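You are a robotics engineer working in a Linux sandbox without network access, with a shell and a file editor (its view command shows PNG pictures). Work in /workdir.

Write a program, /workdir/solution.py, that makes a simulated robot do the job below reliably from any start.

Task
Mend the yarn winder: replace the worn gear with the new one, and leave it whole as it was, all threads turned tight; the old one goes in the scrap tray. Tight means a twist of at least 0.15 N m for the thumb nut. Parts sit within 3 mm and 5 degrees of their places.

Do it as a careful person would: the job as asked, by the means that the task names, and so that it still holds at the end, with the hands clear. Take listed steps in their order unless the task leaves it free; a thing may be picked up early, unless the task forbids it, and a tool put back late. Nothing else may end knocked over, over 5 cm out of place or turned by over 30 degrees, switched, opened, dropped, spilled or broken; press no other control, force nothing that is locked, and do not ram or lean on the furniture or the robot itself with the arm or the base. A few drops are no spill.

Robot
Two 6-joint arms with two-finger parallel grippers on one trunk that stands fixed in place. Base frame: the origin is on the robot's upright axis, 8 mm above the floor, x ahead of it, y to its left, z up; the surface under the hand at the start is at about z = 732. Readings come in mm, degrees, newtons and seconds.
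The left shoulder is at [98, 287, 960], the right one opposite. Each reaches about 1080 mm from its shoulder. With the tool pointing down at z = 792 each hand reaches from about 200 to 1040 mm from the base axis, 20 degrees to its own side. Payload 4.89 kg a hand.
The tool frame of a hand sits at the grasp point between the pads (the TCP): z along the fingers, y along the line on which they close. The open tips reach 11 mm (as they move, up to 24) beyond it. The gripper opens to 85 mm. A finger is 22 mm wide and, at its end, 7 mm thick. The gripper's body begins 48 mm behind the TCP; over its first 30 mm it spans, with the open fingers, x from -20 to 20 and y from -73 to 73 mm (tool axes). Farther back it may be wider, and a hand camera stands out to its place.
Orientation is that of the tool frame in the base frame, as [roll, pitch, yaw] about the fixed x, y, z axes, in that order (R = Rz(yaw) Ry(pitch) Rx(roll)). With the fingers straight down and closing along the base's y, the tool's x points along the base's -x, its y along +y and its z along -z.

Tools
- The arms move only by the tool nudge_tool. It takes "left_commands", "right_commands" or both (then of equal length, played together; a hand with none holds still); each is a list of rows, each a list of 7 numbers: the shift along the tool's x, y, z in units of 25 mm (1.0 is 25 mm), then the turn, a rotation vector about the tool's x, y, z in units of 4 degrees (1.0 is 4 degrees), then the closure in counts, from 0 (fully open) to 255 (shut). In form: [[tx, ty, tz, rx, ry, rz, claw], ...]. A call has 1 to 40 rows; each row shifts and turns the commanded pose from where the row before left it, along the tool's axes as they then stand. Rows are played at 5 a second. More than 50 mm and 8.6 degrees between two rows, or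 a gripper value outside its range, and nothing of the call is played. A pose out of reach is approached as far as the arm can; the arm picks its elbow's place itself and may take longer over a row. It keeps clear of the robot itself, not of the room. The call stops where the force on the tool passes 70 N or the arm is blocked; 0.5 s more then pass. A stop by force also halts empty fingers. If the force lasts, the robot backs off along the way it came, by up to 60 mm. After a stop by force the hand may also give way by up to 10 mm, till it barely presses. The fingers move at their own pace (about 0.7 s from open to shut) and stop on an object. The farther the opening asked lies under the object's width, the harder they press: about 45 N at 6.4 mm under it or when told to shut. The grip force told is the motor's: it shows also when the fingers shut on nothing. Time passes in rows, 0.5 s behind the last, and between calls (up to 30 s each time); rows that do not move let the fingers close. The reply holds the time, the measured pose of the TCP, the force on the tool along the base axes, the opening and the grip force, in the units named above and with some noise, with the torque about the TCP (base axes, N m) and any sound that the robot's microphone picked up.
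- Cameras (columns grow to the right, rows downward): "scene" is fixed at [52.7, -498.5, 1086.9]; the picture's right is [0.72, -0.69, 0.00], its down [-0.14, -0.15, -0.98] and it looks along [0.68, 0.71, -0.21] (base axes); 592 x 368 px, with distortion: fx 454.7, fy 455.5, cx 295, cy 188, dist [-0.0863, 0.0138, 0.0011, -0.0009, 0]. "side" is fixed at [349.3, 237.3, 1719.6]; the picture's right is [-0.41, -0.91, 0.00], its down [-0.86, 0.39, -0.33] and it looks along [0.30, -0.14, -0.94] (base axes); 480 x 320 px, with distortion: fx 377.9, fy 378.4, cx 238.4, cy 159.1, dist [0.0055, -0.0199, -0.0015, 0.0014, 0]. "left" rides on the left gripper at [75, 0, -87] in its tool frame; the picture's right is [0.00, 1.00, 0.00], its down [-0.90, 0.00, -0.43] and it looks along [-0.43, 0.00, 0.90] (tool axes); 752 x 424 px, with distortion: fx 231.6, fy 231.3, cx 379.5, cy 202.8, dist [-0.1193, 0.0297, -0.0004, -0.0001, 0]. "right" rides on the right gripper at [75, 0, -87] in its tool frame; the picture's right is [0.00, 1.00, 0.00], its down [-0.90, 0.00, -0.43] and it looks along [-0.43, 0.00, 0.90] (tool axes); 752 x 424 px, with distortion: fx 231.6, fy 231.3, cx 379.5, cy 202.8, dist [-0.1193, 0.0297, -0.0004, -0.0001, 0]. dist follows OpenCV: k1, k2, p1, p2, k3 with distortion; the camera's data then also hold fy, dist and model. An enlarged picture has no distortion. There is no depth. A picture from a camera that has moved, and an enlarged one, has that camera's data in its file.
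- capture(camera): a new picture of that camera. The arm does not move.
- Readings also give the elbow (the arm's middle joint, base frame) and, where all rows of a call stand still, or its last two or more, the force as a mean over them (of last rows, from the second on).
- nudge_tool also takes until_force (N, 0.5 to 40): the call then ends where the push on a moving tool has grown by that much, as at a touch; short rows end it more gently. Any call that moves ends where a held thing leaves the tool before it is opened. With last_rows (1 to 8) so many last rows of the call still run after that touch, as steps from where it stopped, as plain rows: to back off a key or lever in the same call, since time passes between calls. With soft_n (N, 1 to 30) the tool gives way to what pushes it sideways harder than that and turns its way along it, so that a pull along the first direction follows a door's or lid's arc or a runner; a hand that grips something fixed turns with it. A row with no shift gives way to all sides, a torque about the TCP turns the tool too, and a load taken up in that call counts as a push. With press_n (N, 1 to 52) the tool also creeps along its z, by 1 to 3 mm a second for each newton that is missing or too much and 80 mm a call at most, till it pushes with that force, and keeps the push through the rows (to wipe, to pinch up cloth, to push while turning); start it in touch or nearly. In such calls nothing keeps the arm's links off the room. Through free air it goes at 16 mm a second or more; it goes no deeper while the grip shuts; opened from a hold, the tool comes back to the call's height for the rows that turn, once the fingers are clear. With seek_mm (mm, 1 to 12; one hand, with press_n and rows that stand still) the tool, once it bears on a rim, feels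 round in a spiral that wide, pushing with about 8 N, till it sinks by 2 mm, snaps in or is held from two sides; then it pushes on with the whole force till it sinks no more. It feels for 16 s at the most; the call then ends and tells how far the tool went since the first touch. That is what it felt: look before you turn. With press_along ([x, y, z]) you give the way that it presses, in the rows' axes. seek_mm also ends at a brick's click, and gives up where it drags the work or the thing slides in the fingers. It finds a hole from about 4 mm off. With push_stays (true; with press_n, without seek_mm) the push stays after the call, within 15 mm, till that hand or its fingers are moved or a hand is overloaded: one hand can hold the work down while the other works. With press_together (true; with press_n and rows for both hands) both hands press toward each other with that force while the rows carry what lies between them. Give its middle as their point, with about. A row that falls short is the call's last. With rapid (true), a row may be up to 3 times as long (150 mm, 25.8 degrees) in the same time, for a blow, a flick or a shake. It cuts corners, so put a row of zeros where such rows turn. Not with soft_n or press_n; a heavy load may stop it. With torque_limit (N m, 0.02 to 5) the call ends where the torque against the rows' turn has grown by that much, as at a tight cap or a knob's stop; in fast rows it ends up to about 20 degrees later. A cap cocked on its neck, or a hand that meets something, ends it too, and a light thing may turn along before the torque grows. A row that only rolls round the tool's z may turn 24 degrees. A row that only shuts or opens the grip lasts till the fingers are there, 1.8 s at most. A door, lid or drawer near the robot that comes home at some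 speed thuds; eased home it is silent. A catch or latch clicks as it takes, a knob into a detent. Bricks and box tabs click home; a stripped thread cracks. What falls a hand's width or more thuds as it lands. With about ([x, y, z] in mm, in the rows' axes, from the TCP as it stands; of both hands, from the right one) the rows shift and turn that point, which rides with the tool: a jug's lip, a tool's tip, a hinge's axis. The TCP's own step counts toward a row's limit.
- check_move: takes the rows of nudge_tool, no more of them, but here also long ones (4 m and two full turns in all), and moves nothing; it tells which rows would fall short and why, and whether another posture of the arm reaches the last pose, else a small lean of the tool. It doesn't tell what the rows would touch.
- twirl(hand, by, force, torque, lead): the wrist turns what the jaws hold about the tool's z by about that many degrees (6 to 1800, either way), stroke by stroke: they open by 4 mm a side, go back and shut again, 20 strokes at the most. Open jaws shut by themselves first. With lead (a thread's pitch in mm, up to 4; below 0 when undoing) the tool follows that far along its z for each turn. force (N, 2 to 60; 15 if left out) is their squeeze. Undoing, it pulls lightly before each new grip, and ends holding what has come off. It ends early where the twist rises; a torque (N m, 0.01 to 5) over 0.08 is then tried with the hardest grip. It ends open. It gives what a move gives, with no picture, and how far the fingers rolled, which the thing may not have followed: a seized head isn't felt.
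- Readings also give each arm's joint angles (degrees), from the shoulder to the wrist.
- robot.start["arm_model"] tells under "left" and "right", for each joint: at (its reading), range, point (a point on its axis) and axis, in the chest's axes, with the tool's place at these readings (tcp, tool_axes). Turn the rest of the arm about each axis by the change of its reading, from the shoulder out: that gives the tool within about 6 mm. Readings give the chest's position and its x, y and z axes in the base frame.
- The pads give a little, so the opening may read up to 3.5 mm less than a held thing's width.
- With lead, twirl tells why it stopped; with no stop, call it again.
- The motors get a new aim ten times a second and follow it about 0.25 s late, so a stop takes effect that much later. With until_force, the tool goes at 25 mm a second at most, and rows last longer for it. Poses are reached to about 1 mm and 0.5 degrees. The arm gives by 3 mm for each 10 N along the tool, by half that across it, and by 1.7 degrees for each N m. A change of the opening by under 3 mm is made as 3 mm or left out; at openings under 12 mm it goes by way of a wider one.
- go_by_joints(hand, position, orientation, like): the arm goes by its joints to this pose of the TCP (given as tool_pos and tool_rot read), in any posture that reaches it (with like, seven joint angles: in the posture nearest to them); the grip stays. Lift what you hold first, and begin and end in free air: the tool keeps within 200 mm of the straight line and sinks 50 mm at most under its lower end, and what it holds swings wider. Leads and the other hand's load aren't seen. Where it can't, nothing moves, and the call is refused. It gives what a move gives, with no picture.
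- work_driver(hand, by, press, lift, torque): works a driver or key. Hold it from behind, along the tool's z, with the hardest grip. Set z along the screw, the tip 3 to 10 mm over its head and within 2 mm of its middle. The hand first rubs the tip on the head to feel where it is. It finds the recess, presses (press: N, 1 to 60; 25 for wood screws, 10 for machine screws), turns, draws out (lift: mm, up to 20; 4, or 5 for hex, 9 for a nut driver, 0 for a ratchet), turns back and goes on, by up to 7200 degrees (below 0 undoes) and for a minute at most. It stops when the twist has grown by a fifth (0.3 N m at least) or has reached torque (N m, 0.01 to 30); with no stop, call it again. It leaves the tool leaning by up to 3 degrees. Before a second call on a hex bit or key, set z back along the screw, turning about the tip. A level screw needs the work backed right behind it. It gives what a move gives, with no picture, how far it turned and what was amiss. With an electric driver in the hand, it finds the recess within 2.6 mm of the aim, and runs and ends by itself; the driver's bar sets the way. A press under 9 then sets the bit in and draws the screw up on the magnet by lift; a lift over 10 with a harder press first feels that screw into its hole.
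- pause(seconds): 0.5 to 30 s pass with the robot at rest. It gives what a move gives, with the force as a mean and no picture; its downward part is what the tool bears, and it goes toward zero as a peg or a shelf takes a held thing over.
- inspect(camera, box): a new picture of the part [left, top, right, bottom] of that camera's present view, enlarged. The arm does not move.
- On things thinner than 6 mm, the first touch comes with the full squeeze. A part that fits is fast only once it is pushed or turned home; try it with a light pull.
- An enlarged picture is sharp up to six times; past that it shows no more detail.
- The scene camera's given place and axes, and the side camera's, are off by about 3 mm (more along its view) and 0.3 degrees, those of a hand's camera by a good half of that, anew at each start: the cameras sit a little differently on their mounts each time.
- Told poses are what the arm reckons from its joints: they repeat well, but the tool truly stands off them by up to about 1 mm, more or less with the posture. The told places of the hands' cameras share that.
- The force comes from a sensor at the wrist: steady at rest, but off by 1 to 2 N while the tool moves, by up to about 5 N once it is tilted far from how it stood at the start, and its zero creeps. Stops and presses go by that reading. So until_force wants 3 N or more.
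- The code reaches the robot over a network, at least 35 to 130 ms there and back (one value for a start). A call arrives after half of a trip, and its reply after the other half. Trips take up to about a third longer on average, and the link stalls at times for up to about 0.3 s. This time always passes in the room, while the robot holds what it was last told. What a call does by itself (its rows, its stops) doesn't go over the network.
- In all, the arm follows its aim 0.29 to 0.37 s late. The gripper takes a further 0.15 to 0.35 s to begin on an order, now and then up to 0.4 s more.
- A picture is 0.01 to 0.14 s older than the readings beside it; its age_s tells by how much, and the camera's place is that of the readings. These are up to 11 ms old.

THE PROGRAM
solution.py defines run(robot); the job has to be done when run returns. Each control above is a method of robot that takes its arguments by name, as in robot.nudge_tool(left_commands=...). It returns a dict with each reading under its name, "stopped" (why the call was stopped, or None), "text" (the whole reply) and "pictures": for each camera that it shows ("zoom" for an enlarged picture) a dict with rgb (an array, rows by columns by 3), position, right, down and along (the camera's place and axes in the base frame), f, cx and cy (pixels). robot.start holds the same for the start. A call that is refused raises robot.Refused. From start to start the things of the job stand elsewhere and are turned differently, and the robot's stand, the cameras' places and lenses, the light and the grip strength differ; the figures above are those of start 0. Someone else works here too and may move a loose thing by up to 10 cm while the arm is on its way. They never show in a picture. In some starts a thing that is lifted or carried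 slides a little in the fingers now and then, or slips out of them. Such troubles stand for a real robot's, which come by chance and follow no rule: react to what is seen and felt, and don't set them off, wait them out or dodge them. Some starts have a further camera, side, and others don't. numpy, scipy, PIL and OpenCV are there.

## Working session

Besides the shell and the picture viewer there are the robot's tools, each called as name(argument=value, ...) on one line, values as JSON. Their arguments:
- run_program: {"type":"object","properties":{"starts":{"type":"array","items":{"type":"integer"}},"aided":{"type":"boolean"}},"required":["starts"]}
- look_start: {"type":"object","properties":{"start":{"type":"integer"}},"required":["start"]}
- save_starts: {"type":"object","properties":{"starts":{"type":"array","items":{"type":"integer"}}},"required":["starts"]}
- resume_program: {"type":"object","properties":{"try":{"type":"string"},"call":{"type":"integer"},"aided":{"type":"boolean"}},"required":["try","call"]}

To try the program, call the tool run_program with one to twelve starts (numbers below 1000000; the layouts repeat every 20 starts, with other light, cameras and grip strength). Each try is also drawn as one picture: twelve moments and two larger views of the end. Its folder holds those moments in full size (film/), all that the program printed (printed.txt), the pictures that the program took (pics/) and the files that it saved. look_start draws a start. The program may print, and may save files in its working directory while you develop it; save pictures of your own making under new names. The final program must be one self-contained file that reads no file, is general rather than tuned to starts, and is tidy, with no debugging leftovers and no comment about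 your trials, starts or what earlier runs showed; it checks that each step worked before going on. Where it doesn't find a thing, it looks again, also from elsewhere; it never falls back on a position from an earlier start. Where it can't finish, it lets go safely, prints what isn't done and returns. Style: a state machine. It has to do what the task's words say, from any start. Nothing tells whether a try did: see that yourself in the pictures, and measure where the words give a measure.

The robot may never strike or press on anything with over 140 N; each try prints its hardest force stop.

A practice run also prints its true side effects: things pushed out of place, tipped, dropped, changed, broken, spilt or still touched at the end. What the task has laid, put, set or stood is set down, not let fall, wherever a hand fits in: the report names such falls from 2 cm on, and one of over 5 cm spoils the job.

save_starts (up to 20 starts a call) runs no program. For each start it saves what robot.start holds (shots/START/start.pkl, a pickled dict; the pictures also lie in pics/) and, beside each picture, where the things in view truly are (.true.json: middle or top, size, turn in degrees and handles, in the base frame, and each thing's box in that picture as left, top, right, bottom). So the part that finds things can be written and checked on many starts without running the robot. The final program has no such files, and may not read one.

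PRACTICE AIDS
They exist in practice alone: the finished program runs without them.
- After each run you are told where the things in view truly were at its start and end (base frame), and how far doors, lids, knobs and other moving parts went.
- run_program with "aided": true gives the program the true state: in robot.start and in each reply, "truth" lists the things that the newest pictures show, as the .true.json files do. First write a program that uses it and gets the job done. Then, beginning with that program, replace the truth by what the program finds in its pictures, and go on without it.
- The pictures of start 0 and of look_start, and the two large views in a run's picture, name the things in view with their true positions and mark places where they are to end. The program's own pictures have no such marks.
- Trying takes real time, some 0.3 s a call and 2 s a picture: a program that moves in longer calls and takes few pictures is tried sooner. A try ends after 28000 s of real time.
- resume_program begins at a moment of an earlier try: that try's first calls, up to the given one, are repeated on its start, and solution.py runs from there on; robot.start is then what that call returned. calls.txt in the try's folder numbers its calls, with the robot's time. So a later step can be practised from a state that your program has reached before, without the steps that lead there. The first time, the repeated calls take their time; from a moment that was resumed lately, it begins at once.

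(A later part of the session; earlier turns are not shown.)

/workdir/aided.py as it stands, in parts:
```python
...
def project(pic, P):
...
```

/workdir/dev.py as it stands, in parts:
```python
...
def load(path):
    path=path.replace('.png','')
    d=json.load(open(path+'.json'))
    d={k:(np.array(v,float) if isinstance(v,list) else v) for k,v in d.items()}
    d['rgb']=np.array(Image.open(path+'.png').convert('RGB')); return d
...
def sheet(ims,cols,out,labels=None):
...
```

View /workdir/pics/a.png

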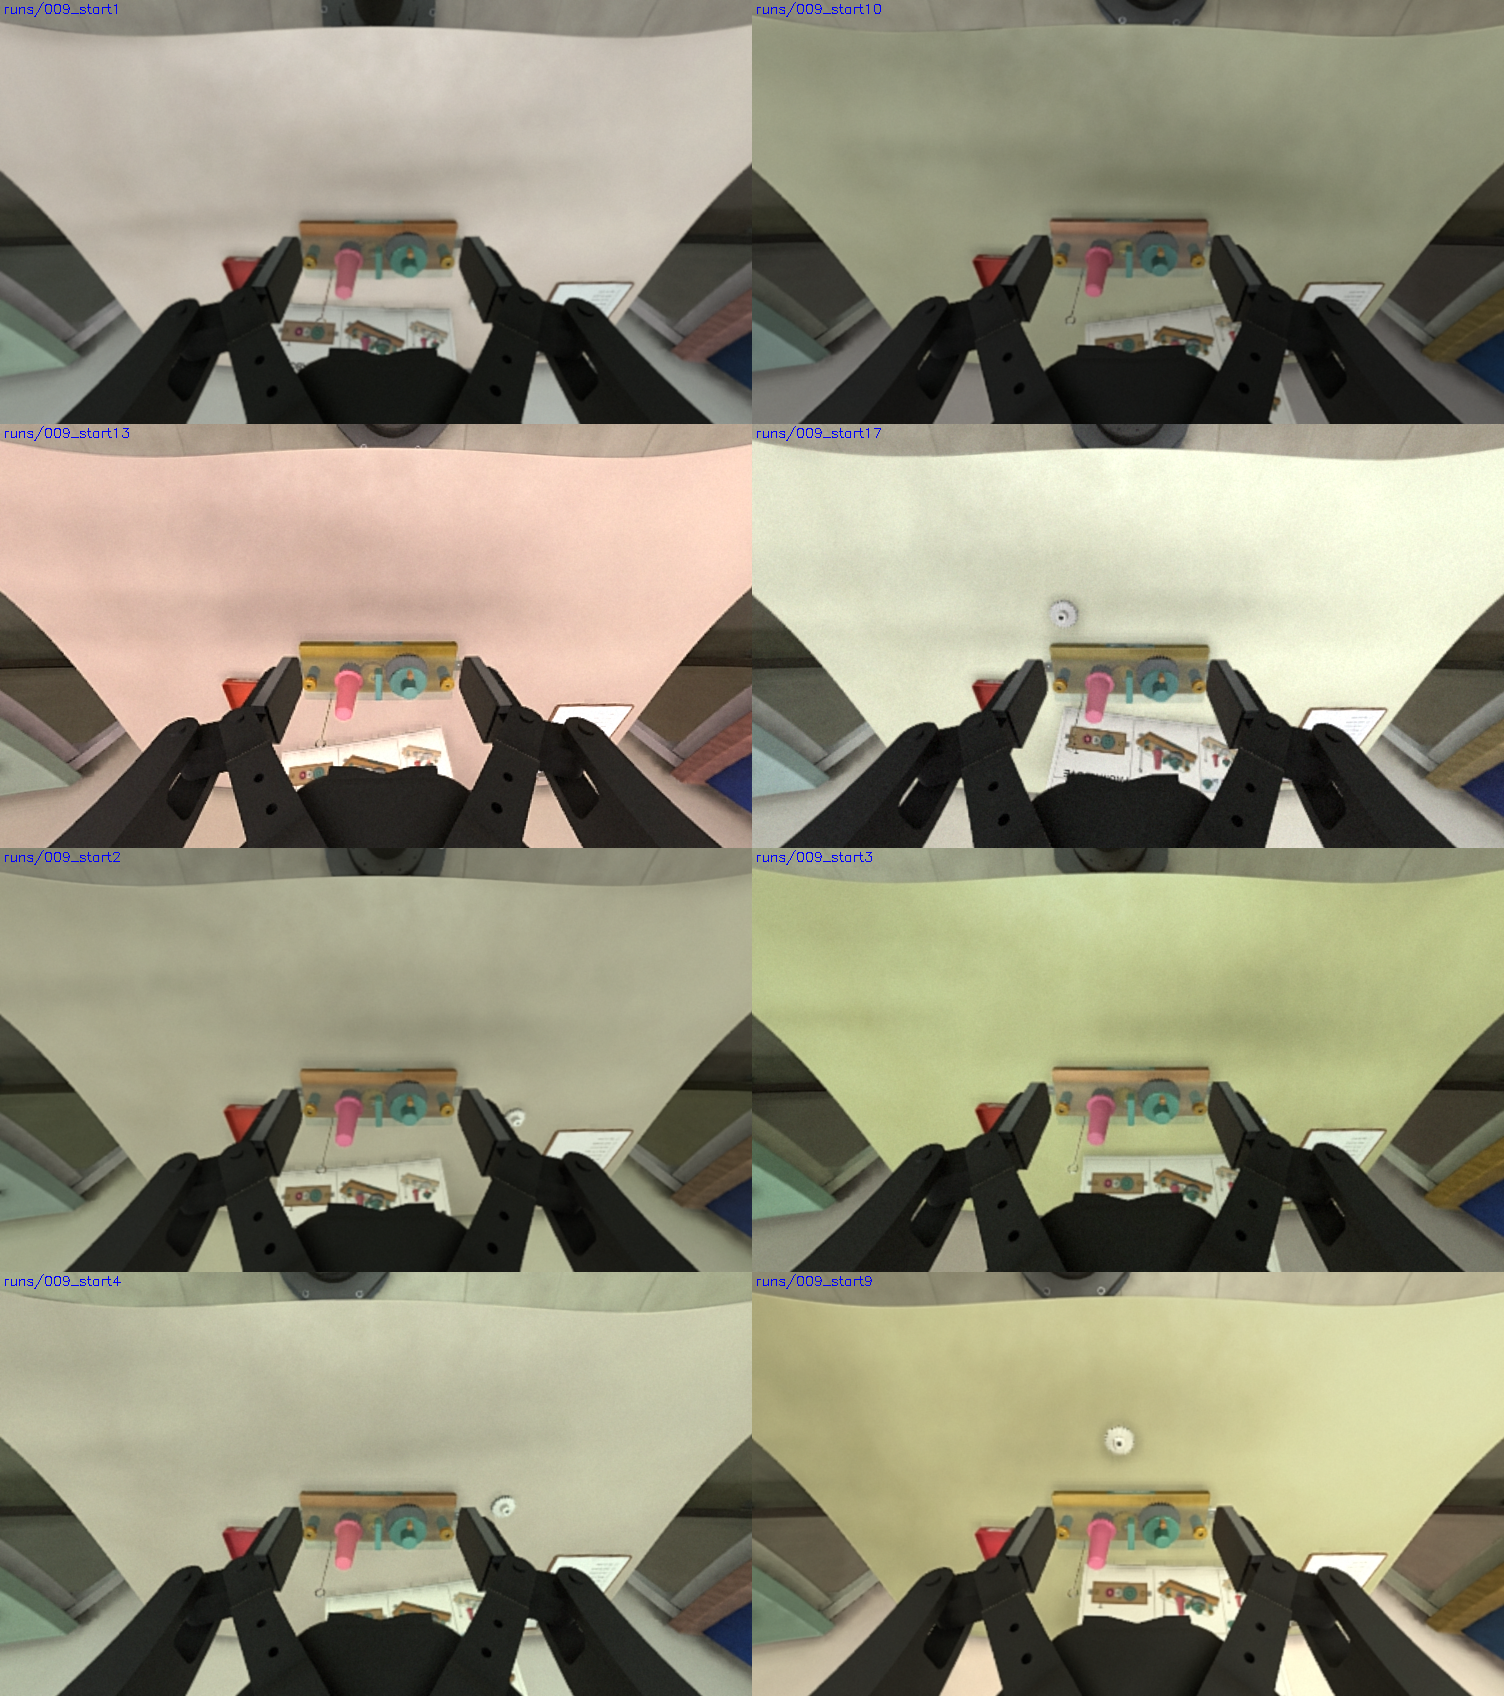

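View /workdir/pics/b.png

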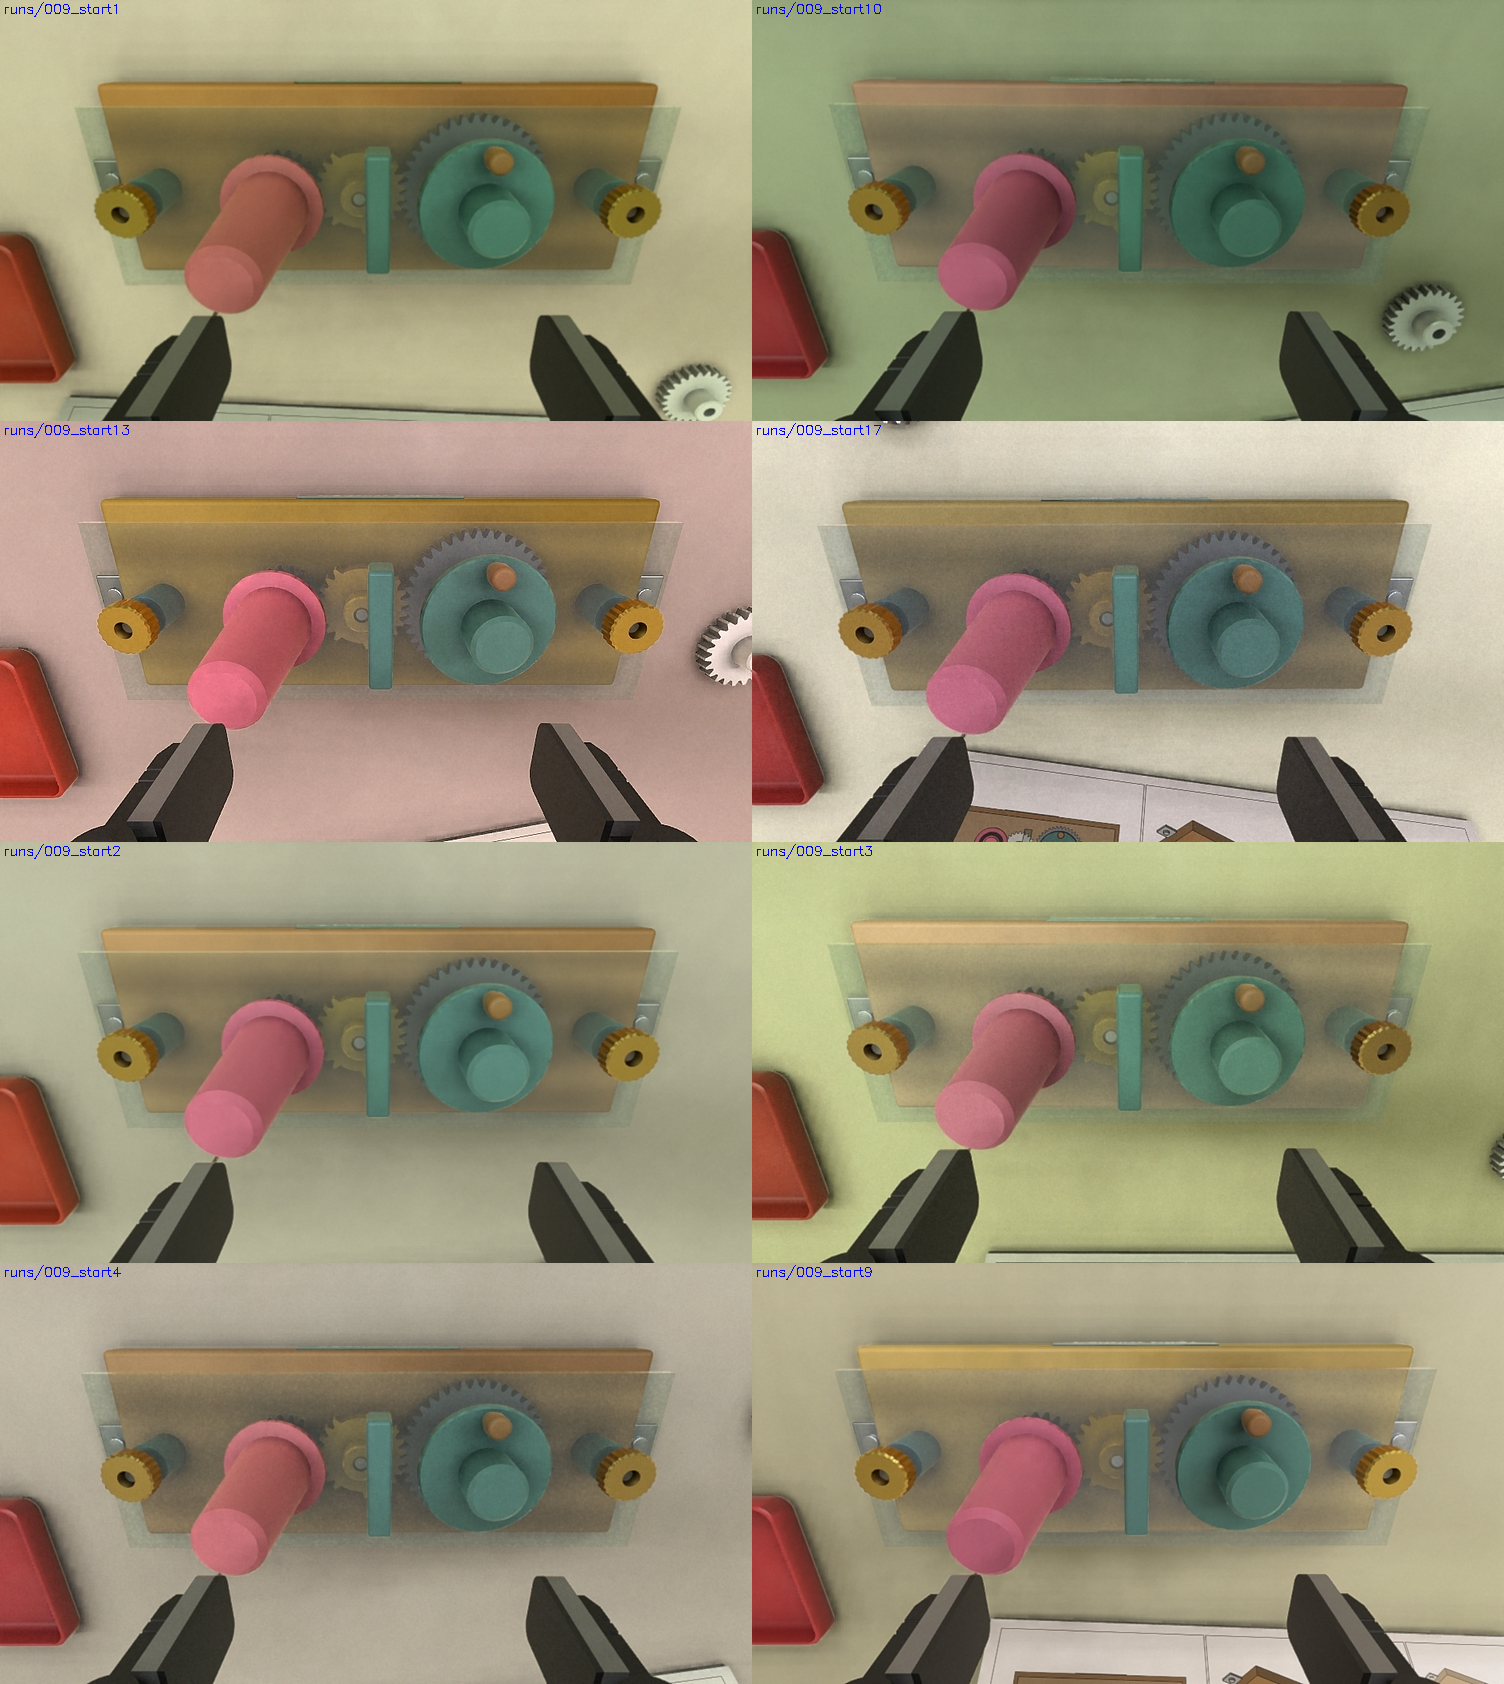

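View /workdir/pics/c.png

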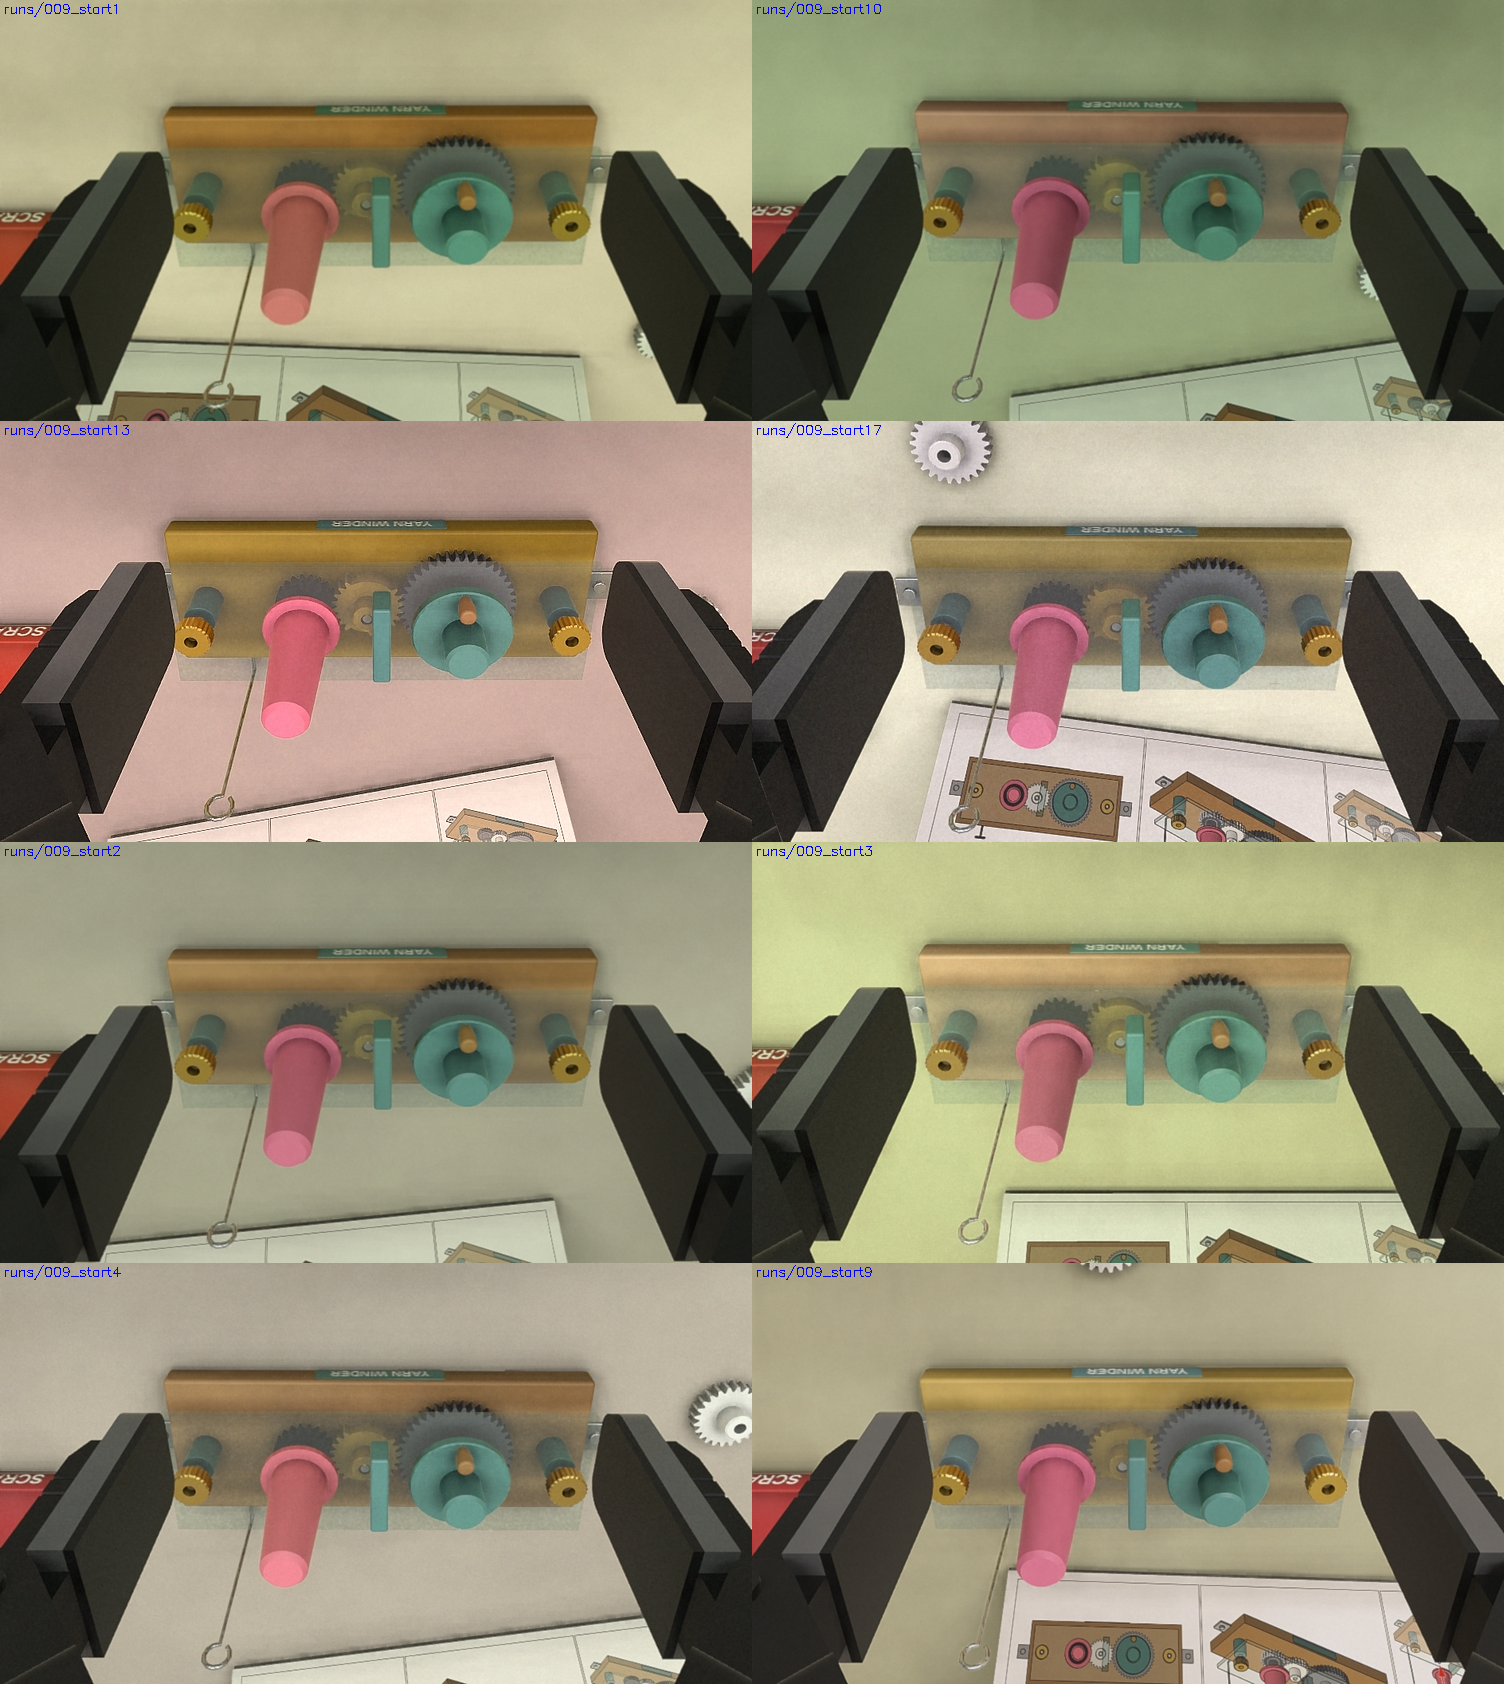

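```bash
cd /workdir && cat > s1.py <<'E'
from dev import *
L=pickle.load(open('runs/009_start13/log.pkl','rb'))
print([(i,e['tag'],e['hand'][0]) for i,e in enumerate(L)])
def g(tag,k): return [e for e in L if e['tag']==tag][k]['pic']['rgb']
sheet([g('hover cone',0),g('hover cone',-1),g('hover wheel',0),g('hover wheel',-1),g('hover nut1',0),g('hover nut1',-1),g('hover cover',0),g('hover cover',-1)],2,'pics/a.png')
sheet([g('hover worn',0),g('hover new',-1),g('held new',0),g('placed new',-1),g('held cover',-1),g('held nut1',-1),g('held wheel',-1),g('held cone',-1)],2,'pics/b.png')
E
python3 s1.py; grep settle runs/009_start13/printed.txt | head -30
```

```text
[(0, 'survey', 'r'), (1, 'fingers', 'r'), (2, 'winder', 'r'), (3, 'survey', 'l'), (4, 'fingers', 'l'), (5, 'winder', 'l'), (6, 'hover cone', 'r'), (7, 'down cone', 'r'), (8, 'held cone', 'r'), (9, 'placed cone', 'r'), (10, 'hover nut2', 'r'), (11, 'down nut2', 'r'), (12, 'held nut2', 'r'), (13, 'placed nut2', 'r'), (14, 'hover wheel', 'r'), (15, 'down wheel', 'r'), (16, 'held wheel', 'r'), (17, 'placed wheel', 'r'), (18, 'hover nut1', 'r'), (19, 'down nut1', 'r'), (20, 'held nut1', 'r'), (21, 'placed nut1', 'r'), (22, 'hover cover', 'r'), (23, 'down cover', 'r'), (24, 'held cover', 'r'), (25, 'placed cover', 'r'), (26, 'hover worn', 'r'), (27, 'down worn', 'r'), (28, 'held worn', 'r'), (29, 'wide', 'r'), (30, 'placed worn', 'r'), (31, 'hover new', 'r'), (32, 'down new', 'r'), (33, 'held new', 'r'), (34, 'placed new', 'r'), (35, 'hover cover', 'r'), (36, 'down cover', 'r'), (37, 'held cover', 'r'), (38, 'placed cover', 'r'), (39, 'hover nut1', 'r'), (40, 'down nut1', 'r'), (41, 'held nut1', 'r'), (42, 'onstud nut1', 'r'), (43, 'placed nut1', 'r'), (44, 'hover nut2', 'r'), (45, 'down nut2', 'r'), (46, 'held nut2', 'r'),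 (47, 'onstud nut2', 'r'), (48, 'placed nut2', 'r'), (49, 'hover wheel', 'r'), (50, 'down wheel', 'r'), (51, 'held wheel', 'r'), (52, 'placed wheel', 'r'), (53, 'hover cone', 'r'), (54, 'hover cone', 'r'), (55, 'down cone', 'r'), (56, 'held cone', 'r'), (57, 'placed cone', 'r'), (58, 'final', 'r')]
      settle [np.float64(0.73), np.float64(0.58), np.float64(0.61)]
      settle [np.float64(0.79), np.float64(0.44), np.float64(0.76)]
      settle [np.float64(0.68), np.float64(0.54), np.float64(0.5)]
      settle [np.float64(1.97), np.float64(0.47), np.float64(0.78)]
      settle [np.float64(0.54), np.float64(0.9), np.float64(0.81)]
      settle [np.float64(0.38), np.float64(0.56), np.float64(0.73)]
      settle [np.float64(0.47), np.float64(0.73), np.float64(0.22)]
      settle [np.float64(1.54), np.float64(0.45), np.float64(0.31)]
      settle [np.float64(0.79), np.float64(0.47), np.float64(0.37)]
      settle [np.float64(2.25), np.float64(0.46), np.float64(0.8)]
      settle [np.float64(0.66), np.float64(0.73), np.float64(0.87)]
      settle [np.float64(2.24), np.float64(0.24)]
      settle [np.float64(0.52), np.float64(0.22)]
      settle [np.float64(0.42), np.float64(0.55), np.float64(0.77)]
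      settle [np.float64(0.22)]
      settle [np.float64(1.41), np.float64(0.9), np.float64(0.6)]
      settle [np.float64(1.14), np.float64(0.62), np.float64(0.79)]
      settle [np.float64(0.38), np.float64(0.46), np.float64(0.87)]
      settle [np.float64(1.08), np.float64(0.97), np.float64(0.59)]
      settle [np.float64(1.62), np.float64(0.61), np.float64(0.24)]
      settle [np.float64(1.04), np.float64(0.73), np.float64(0.9)]
      settle [np.float64(1.27), np.float64(0.62), np.float64(0.46)]
      settle [np.float64(0.41), np.float64(0.46), np.float64(1.02)]
      settle [np.float64(1.43), np.float64(0.36), np.float64(0.53)]
```

View /workdir/pics/a.png

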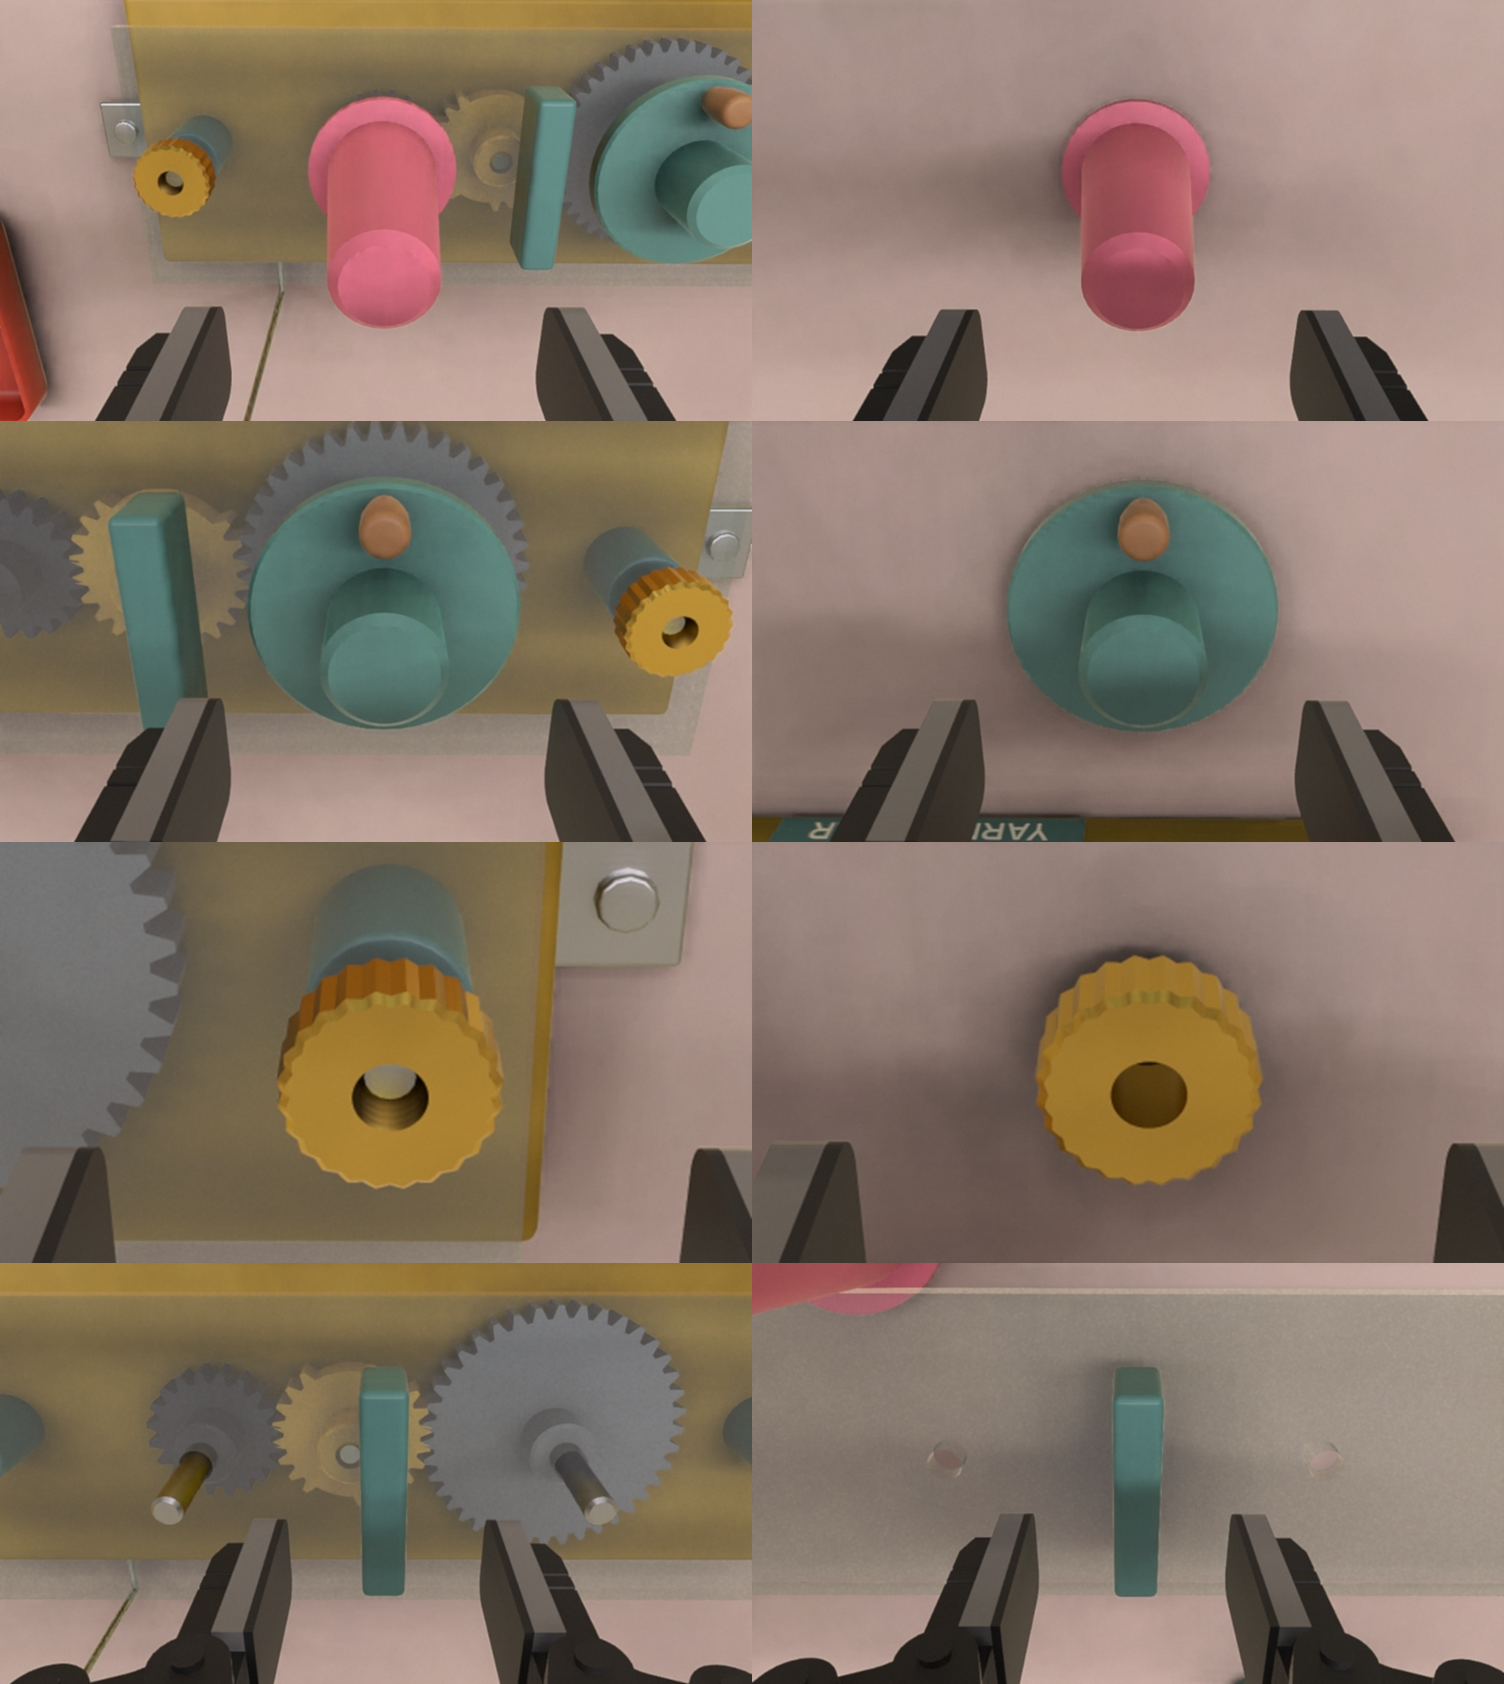

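View /workdir/pics/b.png

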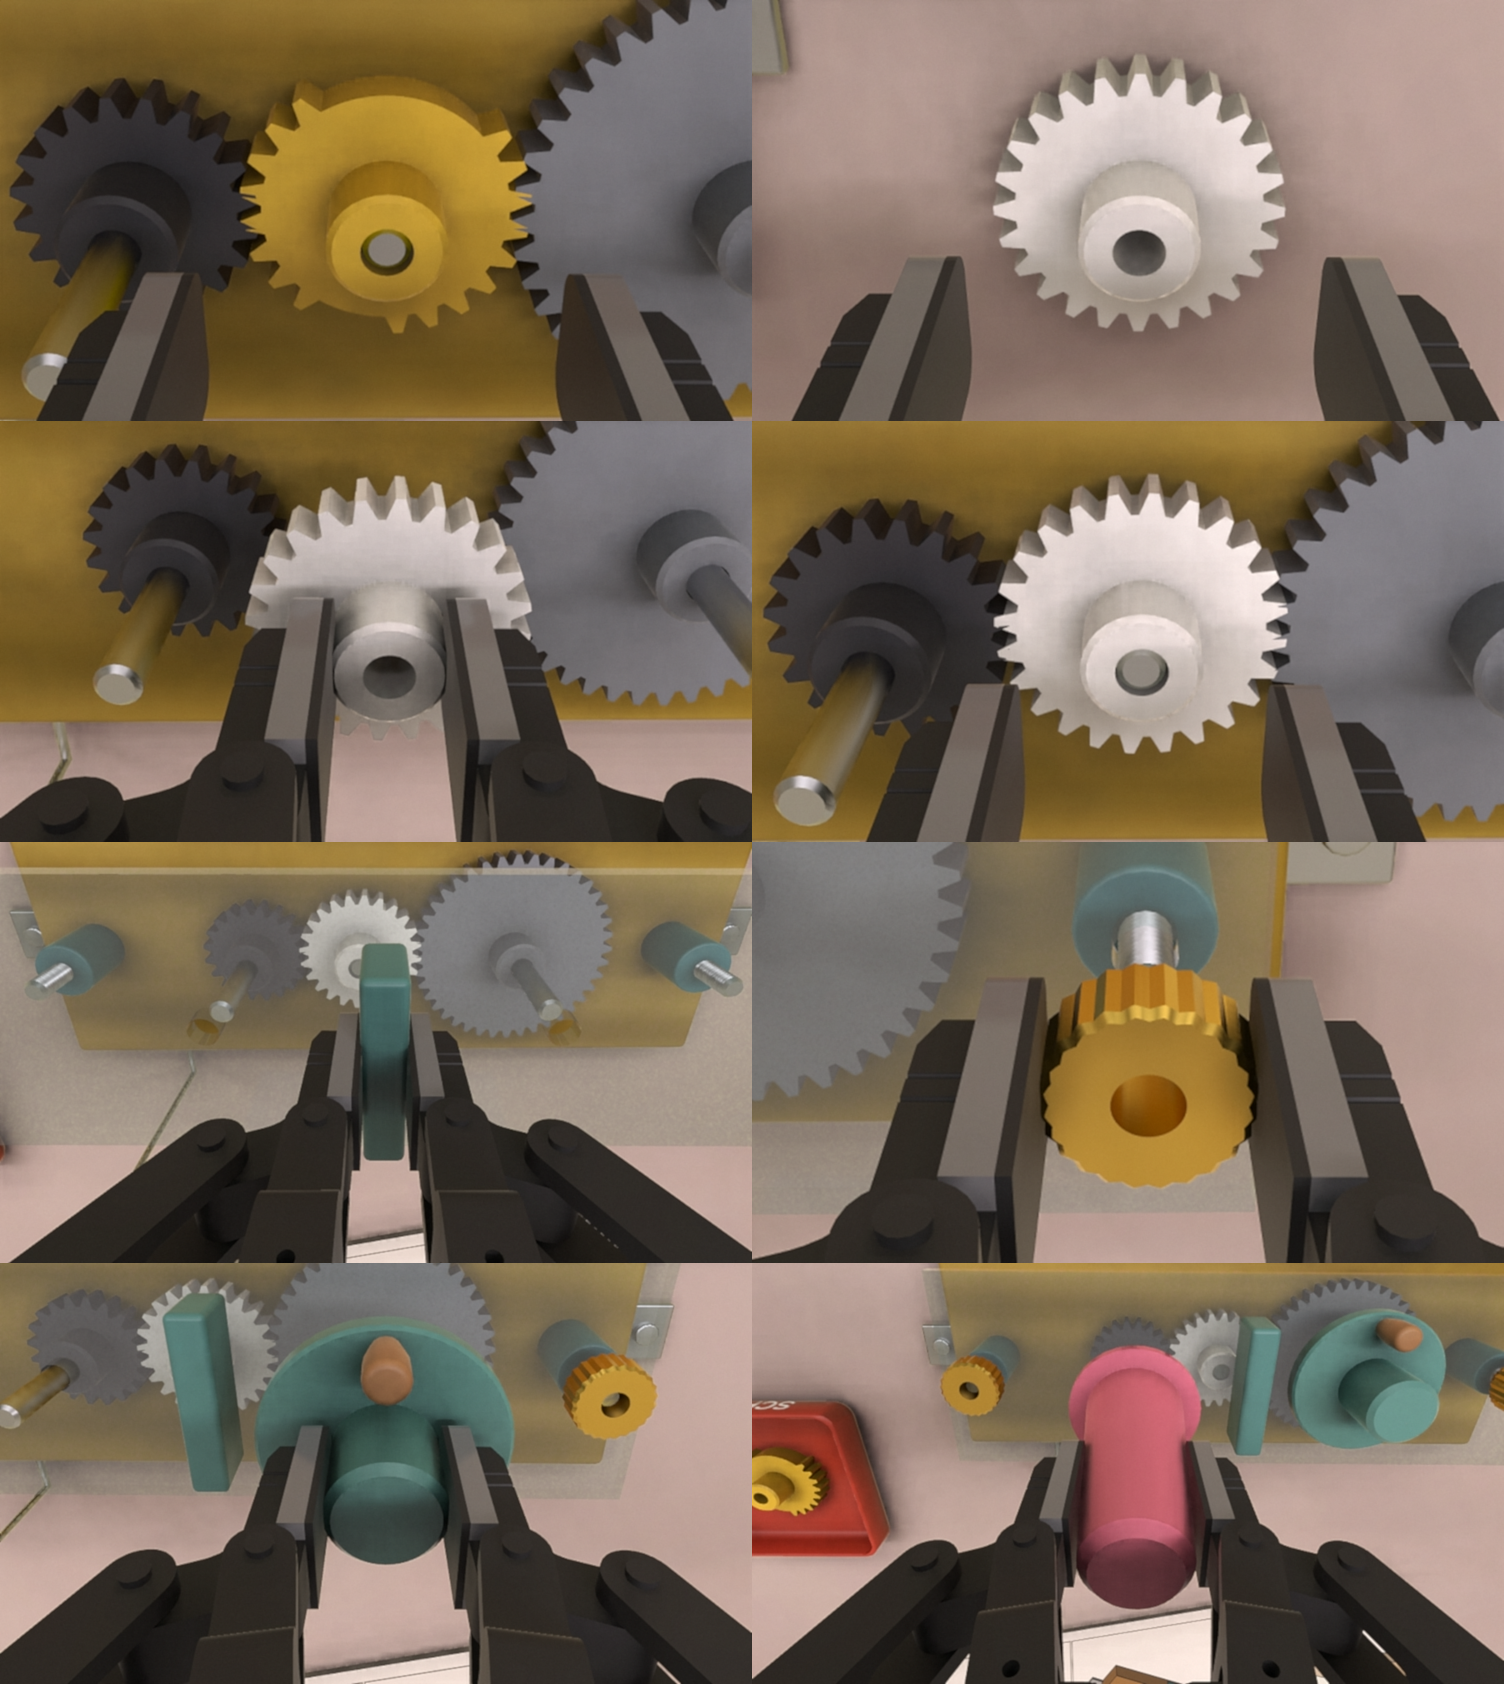

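```bash
cd /workdir && cat > s1.py <<'E'
from dev import *
L=pickle.load(open('runs/009_start13/log.pkl','rb'))
e=L[4]; pic=e['pic']; print({k:v for k,v in pic.items() if k!='rgb'}, e['w'])
print({k:v for k,v in L[3]['pic'].items() if k!='rgb'})
im=(255*(pic['rgb']/255.)**0.55).astype(np.uint8)
S=3
im=cv2.resize(im,None,fx=S,fy=S,interpolation=cv2.INTER_CUBIC)
for s in(-1,1):
  for x in(-11,11):
    for y in (42.5,50):
      for z in (11,-26.5):
        u,v=(project(pic,e['p']+e['R']@[x,s*y,z])+.5)*S-.5
        cv2.circle(im,(int(u),int(v)),3,(0,255,0),-1)
Image.fromarray(np.hstack([im[380:,:620],im[380:,-620:]])).save('pics/a.png')
# tooth count
e=L[31];t=[t for t in e['truth'] if t['name']=='new gear'][0];c=np.array(t['centre'])
g=e['pic']['rgb'].astype(np.float32)[...,2]
best=[]
for dx in np.arange(-3,3.1,.5):
  for dy in np.arange(-3,3.1,.5):
    a=np.linspace(0,2*np.pi,720,endpoint=False)
    P=c+np.stack([dx+22*np.cos(a),dy+22*np.sin(a),0*a],1)
    uv=project(e['pic'],P).astype(np.float32)
    s=cv2.remap(g,uv[None,:,0],uv[None,:,1],1)[0]
    F=abs(np.fft.rfft(s));k=15+F[15:40].argmax();best.append((F[k],k,dx,dy))
print(sorted(best)[-3:])
st=pickle.load(open('shots/0/start.pkl','rb'));print(st.keys())
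E
python3 s1.py
```

```text
{'position': array([ 436.3, -124. , 1128.8]), 'right': array([0.1583, 0.9874, 0.004 ]), 'down': array([ 0.8911, -0.1446,  0.4301]), 'along': array([ 0.4253, -0.0645, -0.9027]), 'f': 622.1, 'cx': 383.5, 'cy': 58.1, 'age_s': 0.038} 85.2
{'position': array([ 436.3, -124. , 1128.8]), 'right': array([0.1583, 0.9874, 0.004 ]), 'down': array([ 0.8911, -0.1446,  0.4301]), 'along': array([ 0.4253, -0.0646, -0.9027]), 'f': 231.6, 'cx': 379.5, 'cy': 202.8, 'fy': 231.3, 'dist': array([-1.193e-01,  2.970e-02, -4.000e-04, -1.000e-04,  0.000e+00]), 'model': 'radial', 'age_s': 0.044}
[(np.float32(12870.495), np.int64(22), np.float64(-1.0), np.float64(2.5)), (np.float32(13049.306), np.int64(22), np.float64(-1.0), np.float64(1.5)), (np.float32(13078.579), np.int64(22), np.float64(-1.0), np.float64(2.0))]
dict_keys(['stopped', 'text', 'clock', 'left_tool_pos', 'left_tool_rot', 'left_force', 'left_torque', 'left_gripper_width', 'left_finger_force', 'left_joint angles', 'left_elbow', 'right_tool_pos', 'right_tool_rot', 'right_force', 'right_torque', 'right_gripper_width', 'right_finger_force', 'right_joint angles', 'right_elbow', 'chest position', 'chest axes', 'pictures', 'arm_model'])
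```

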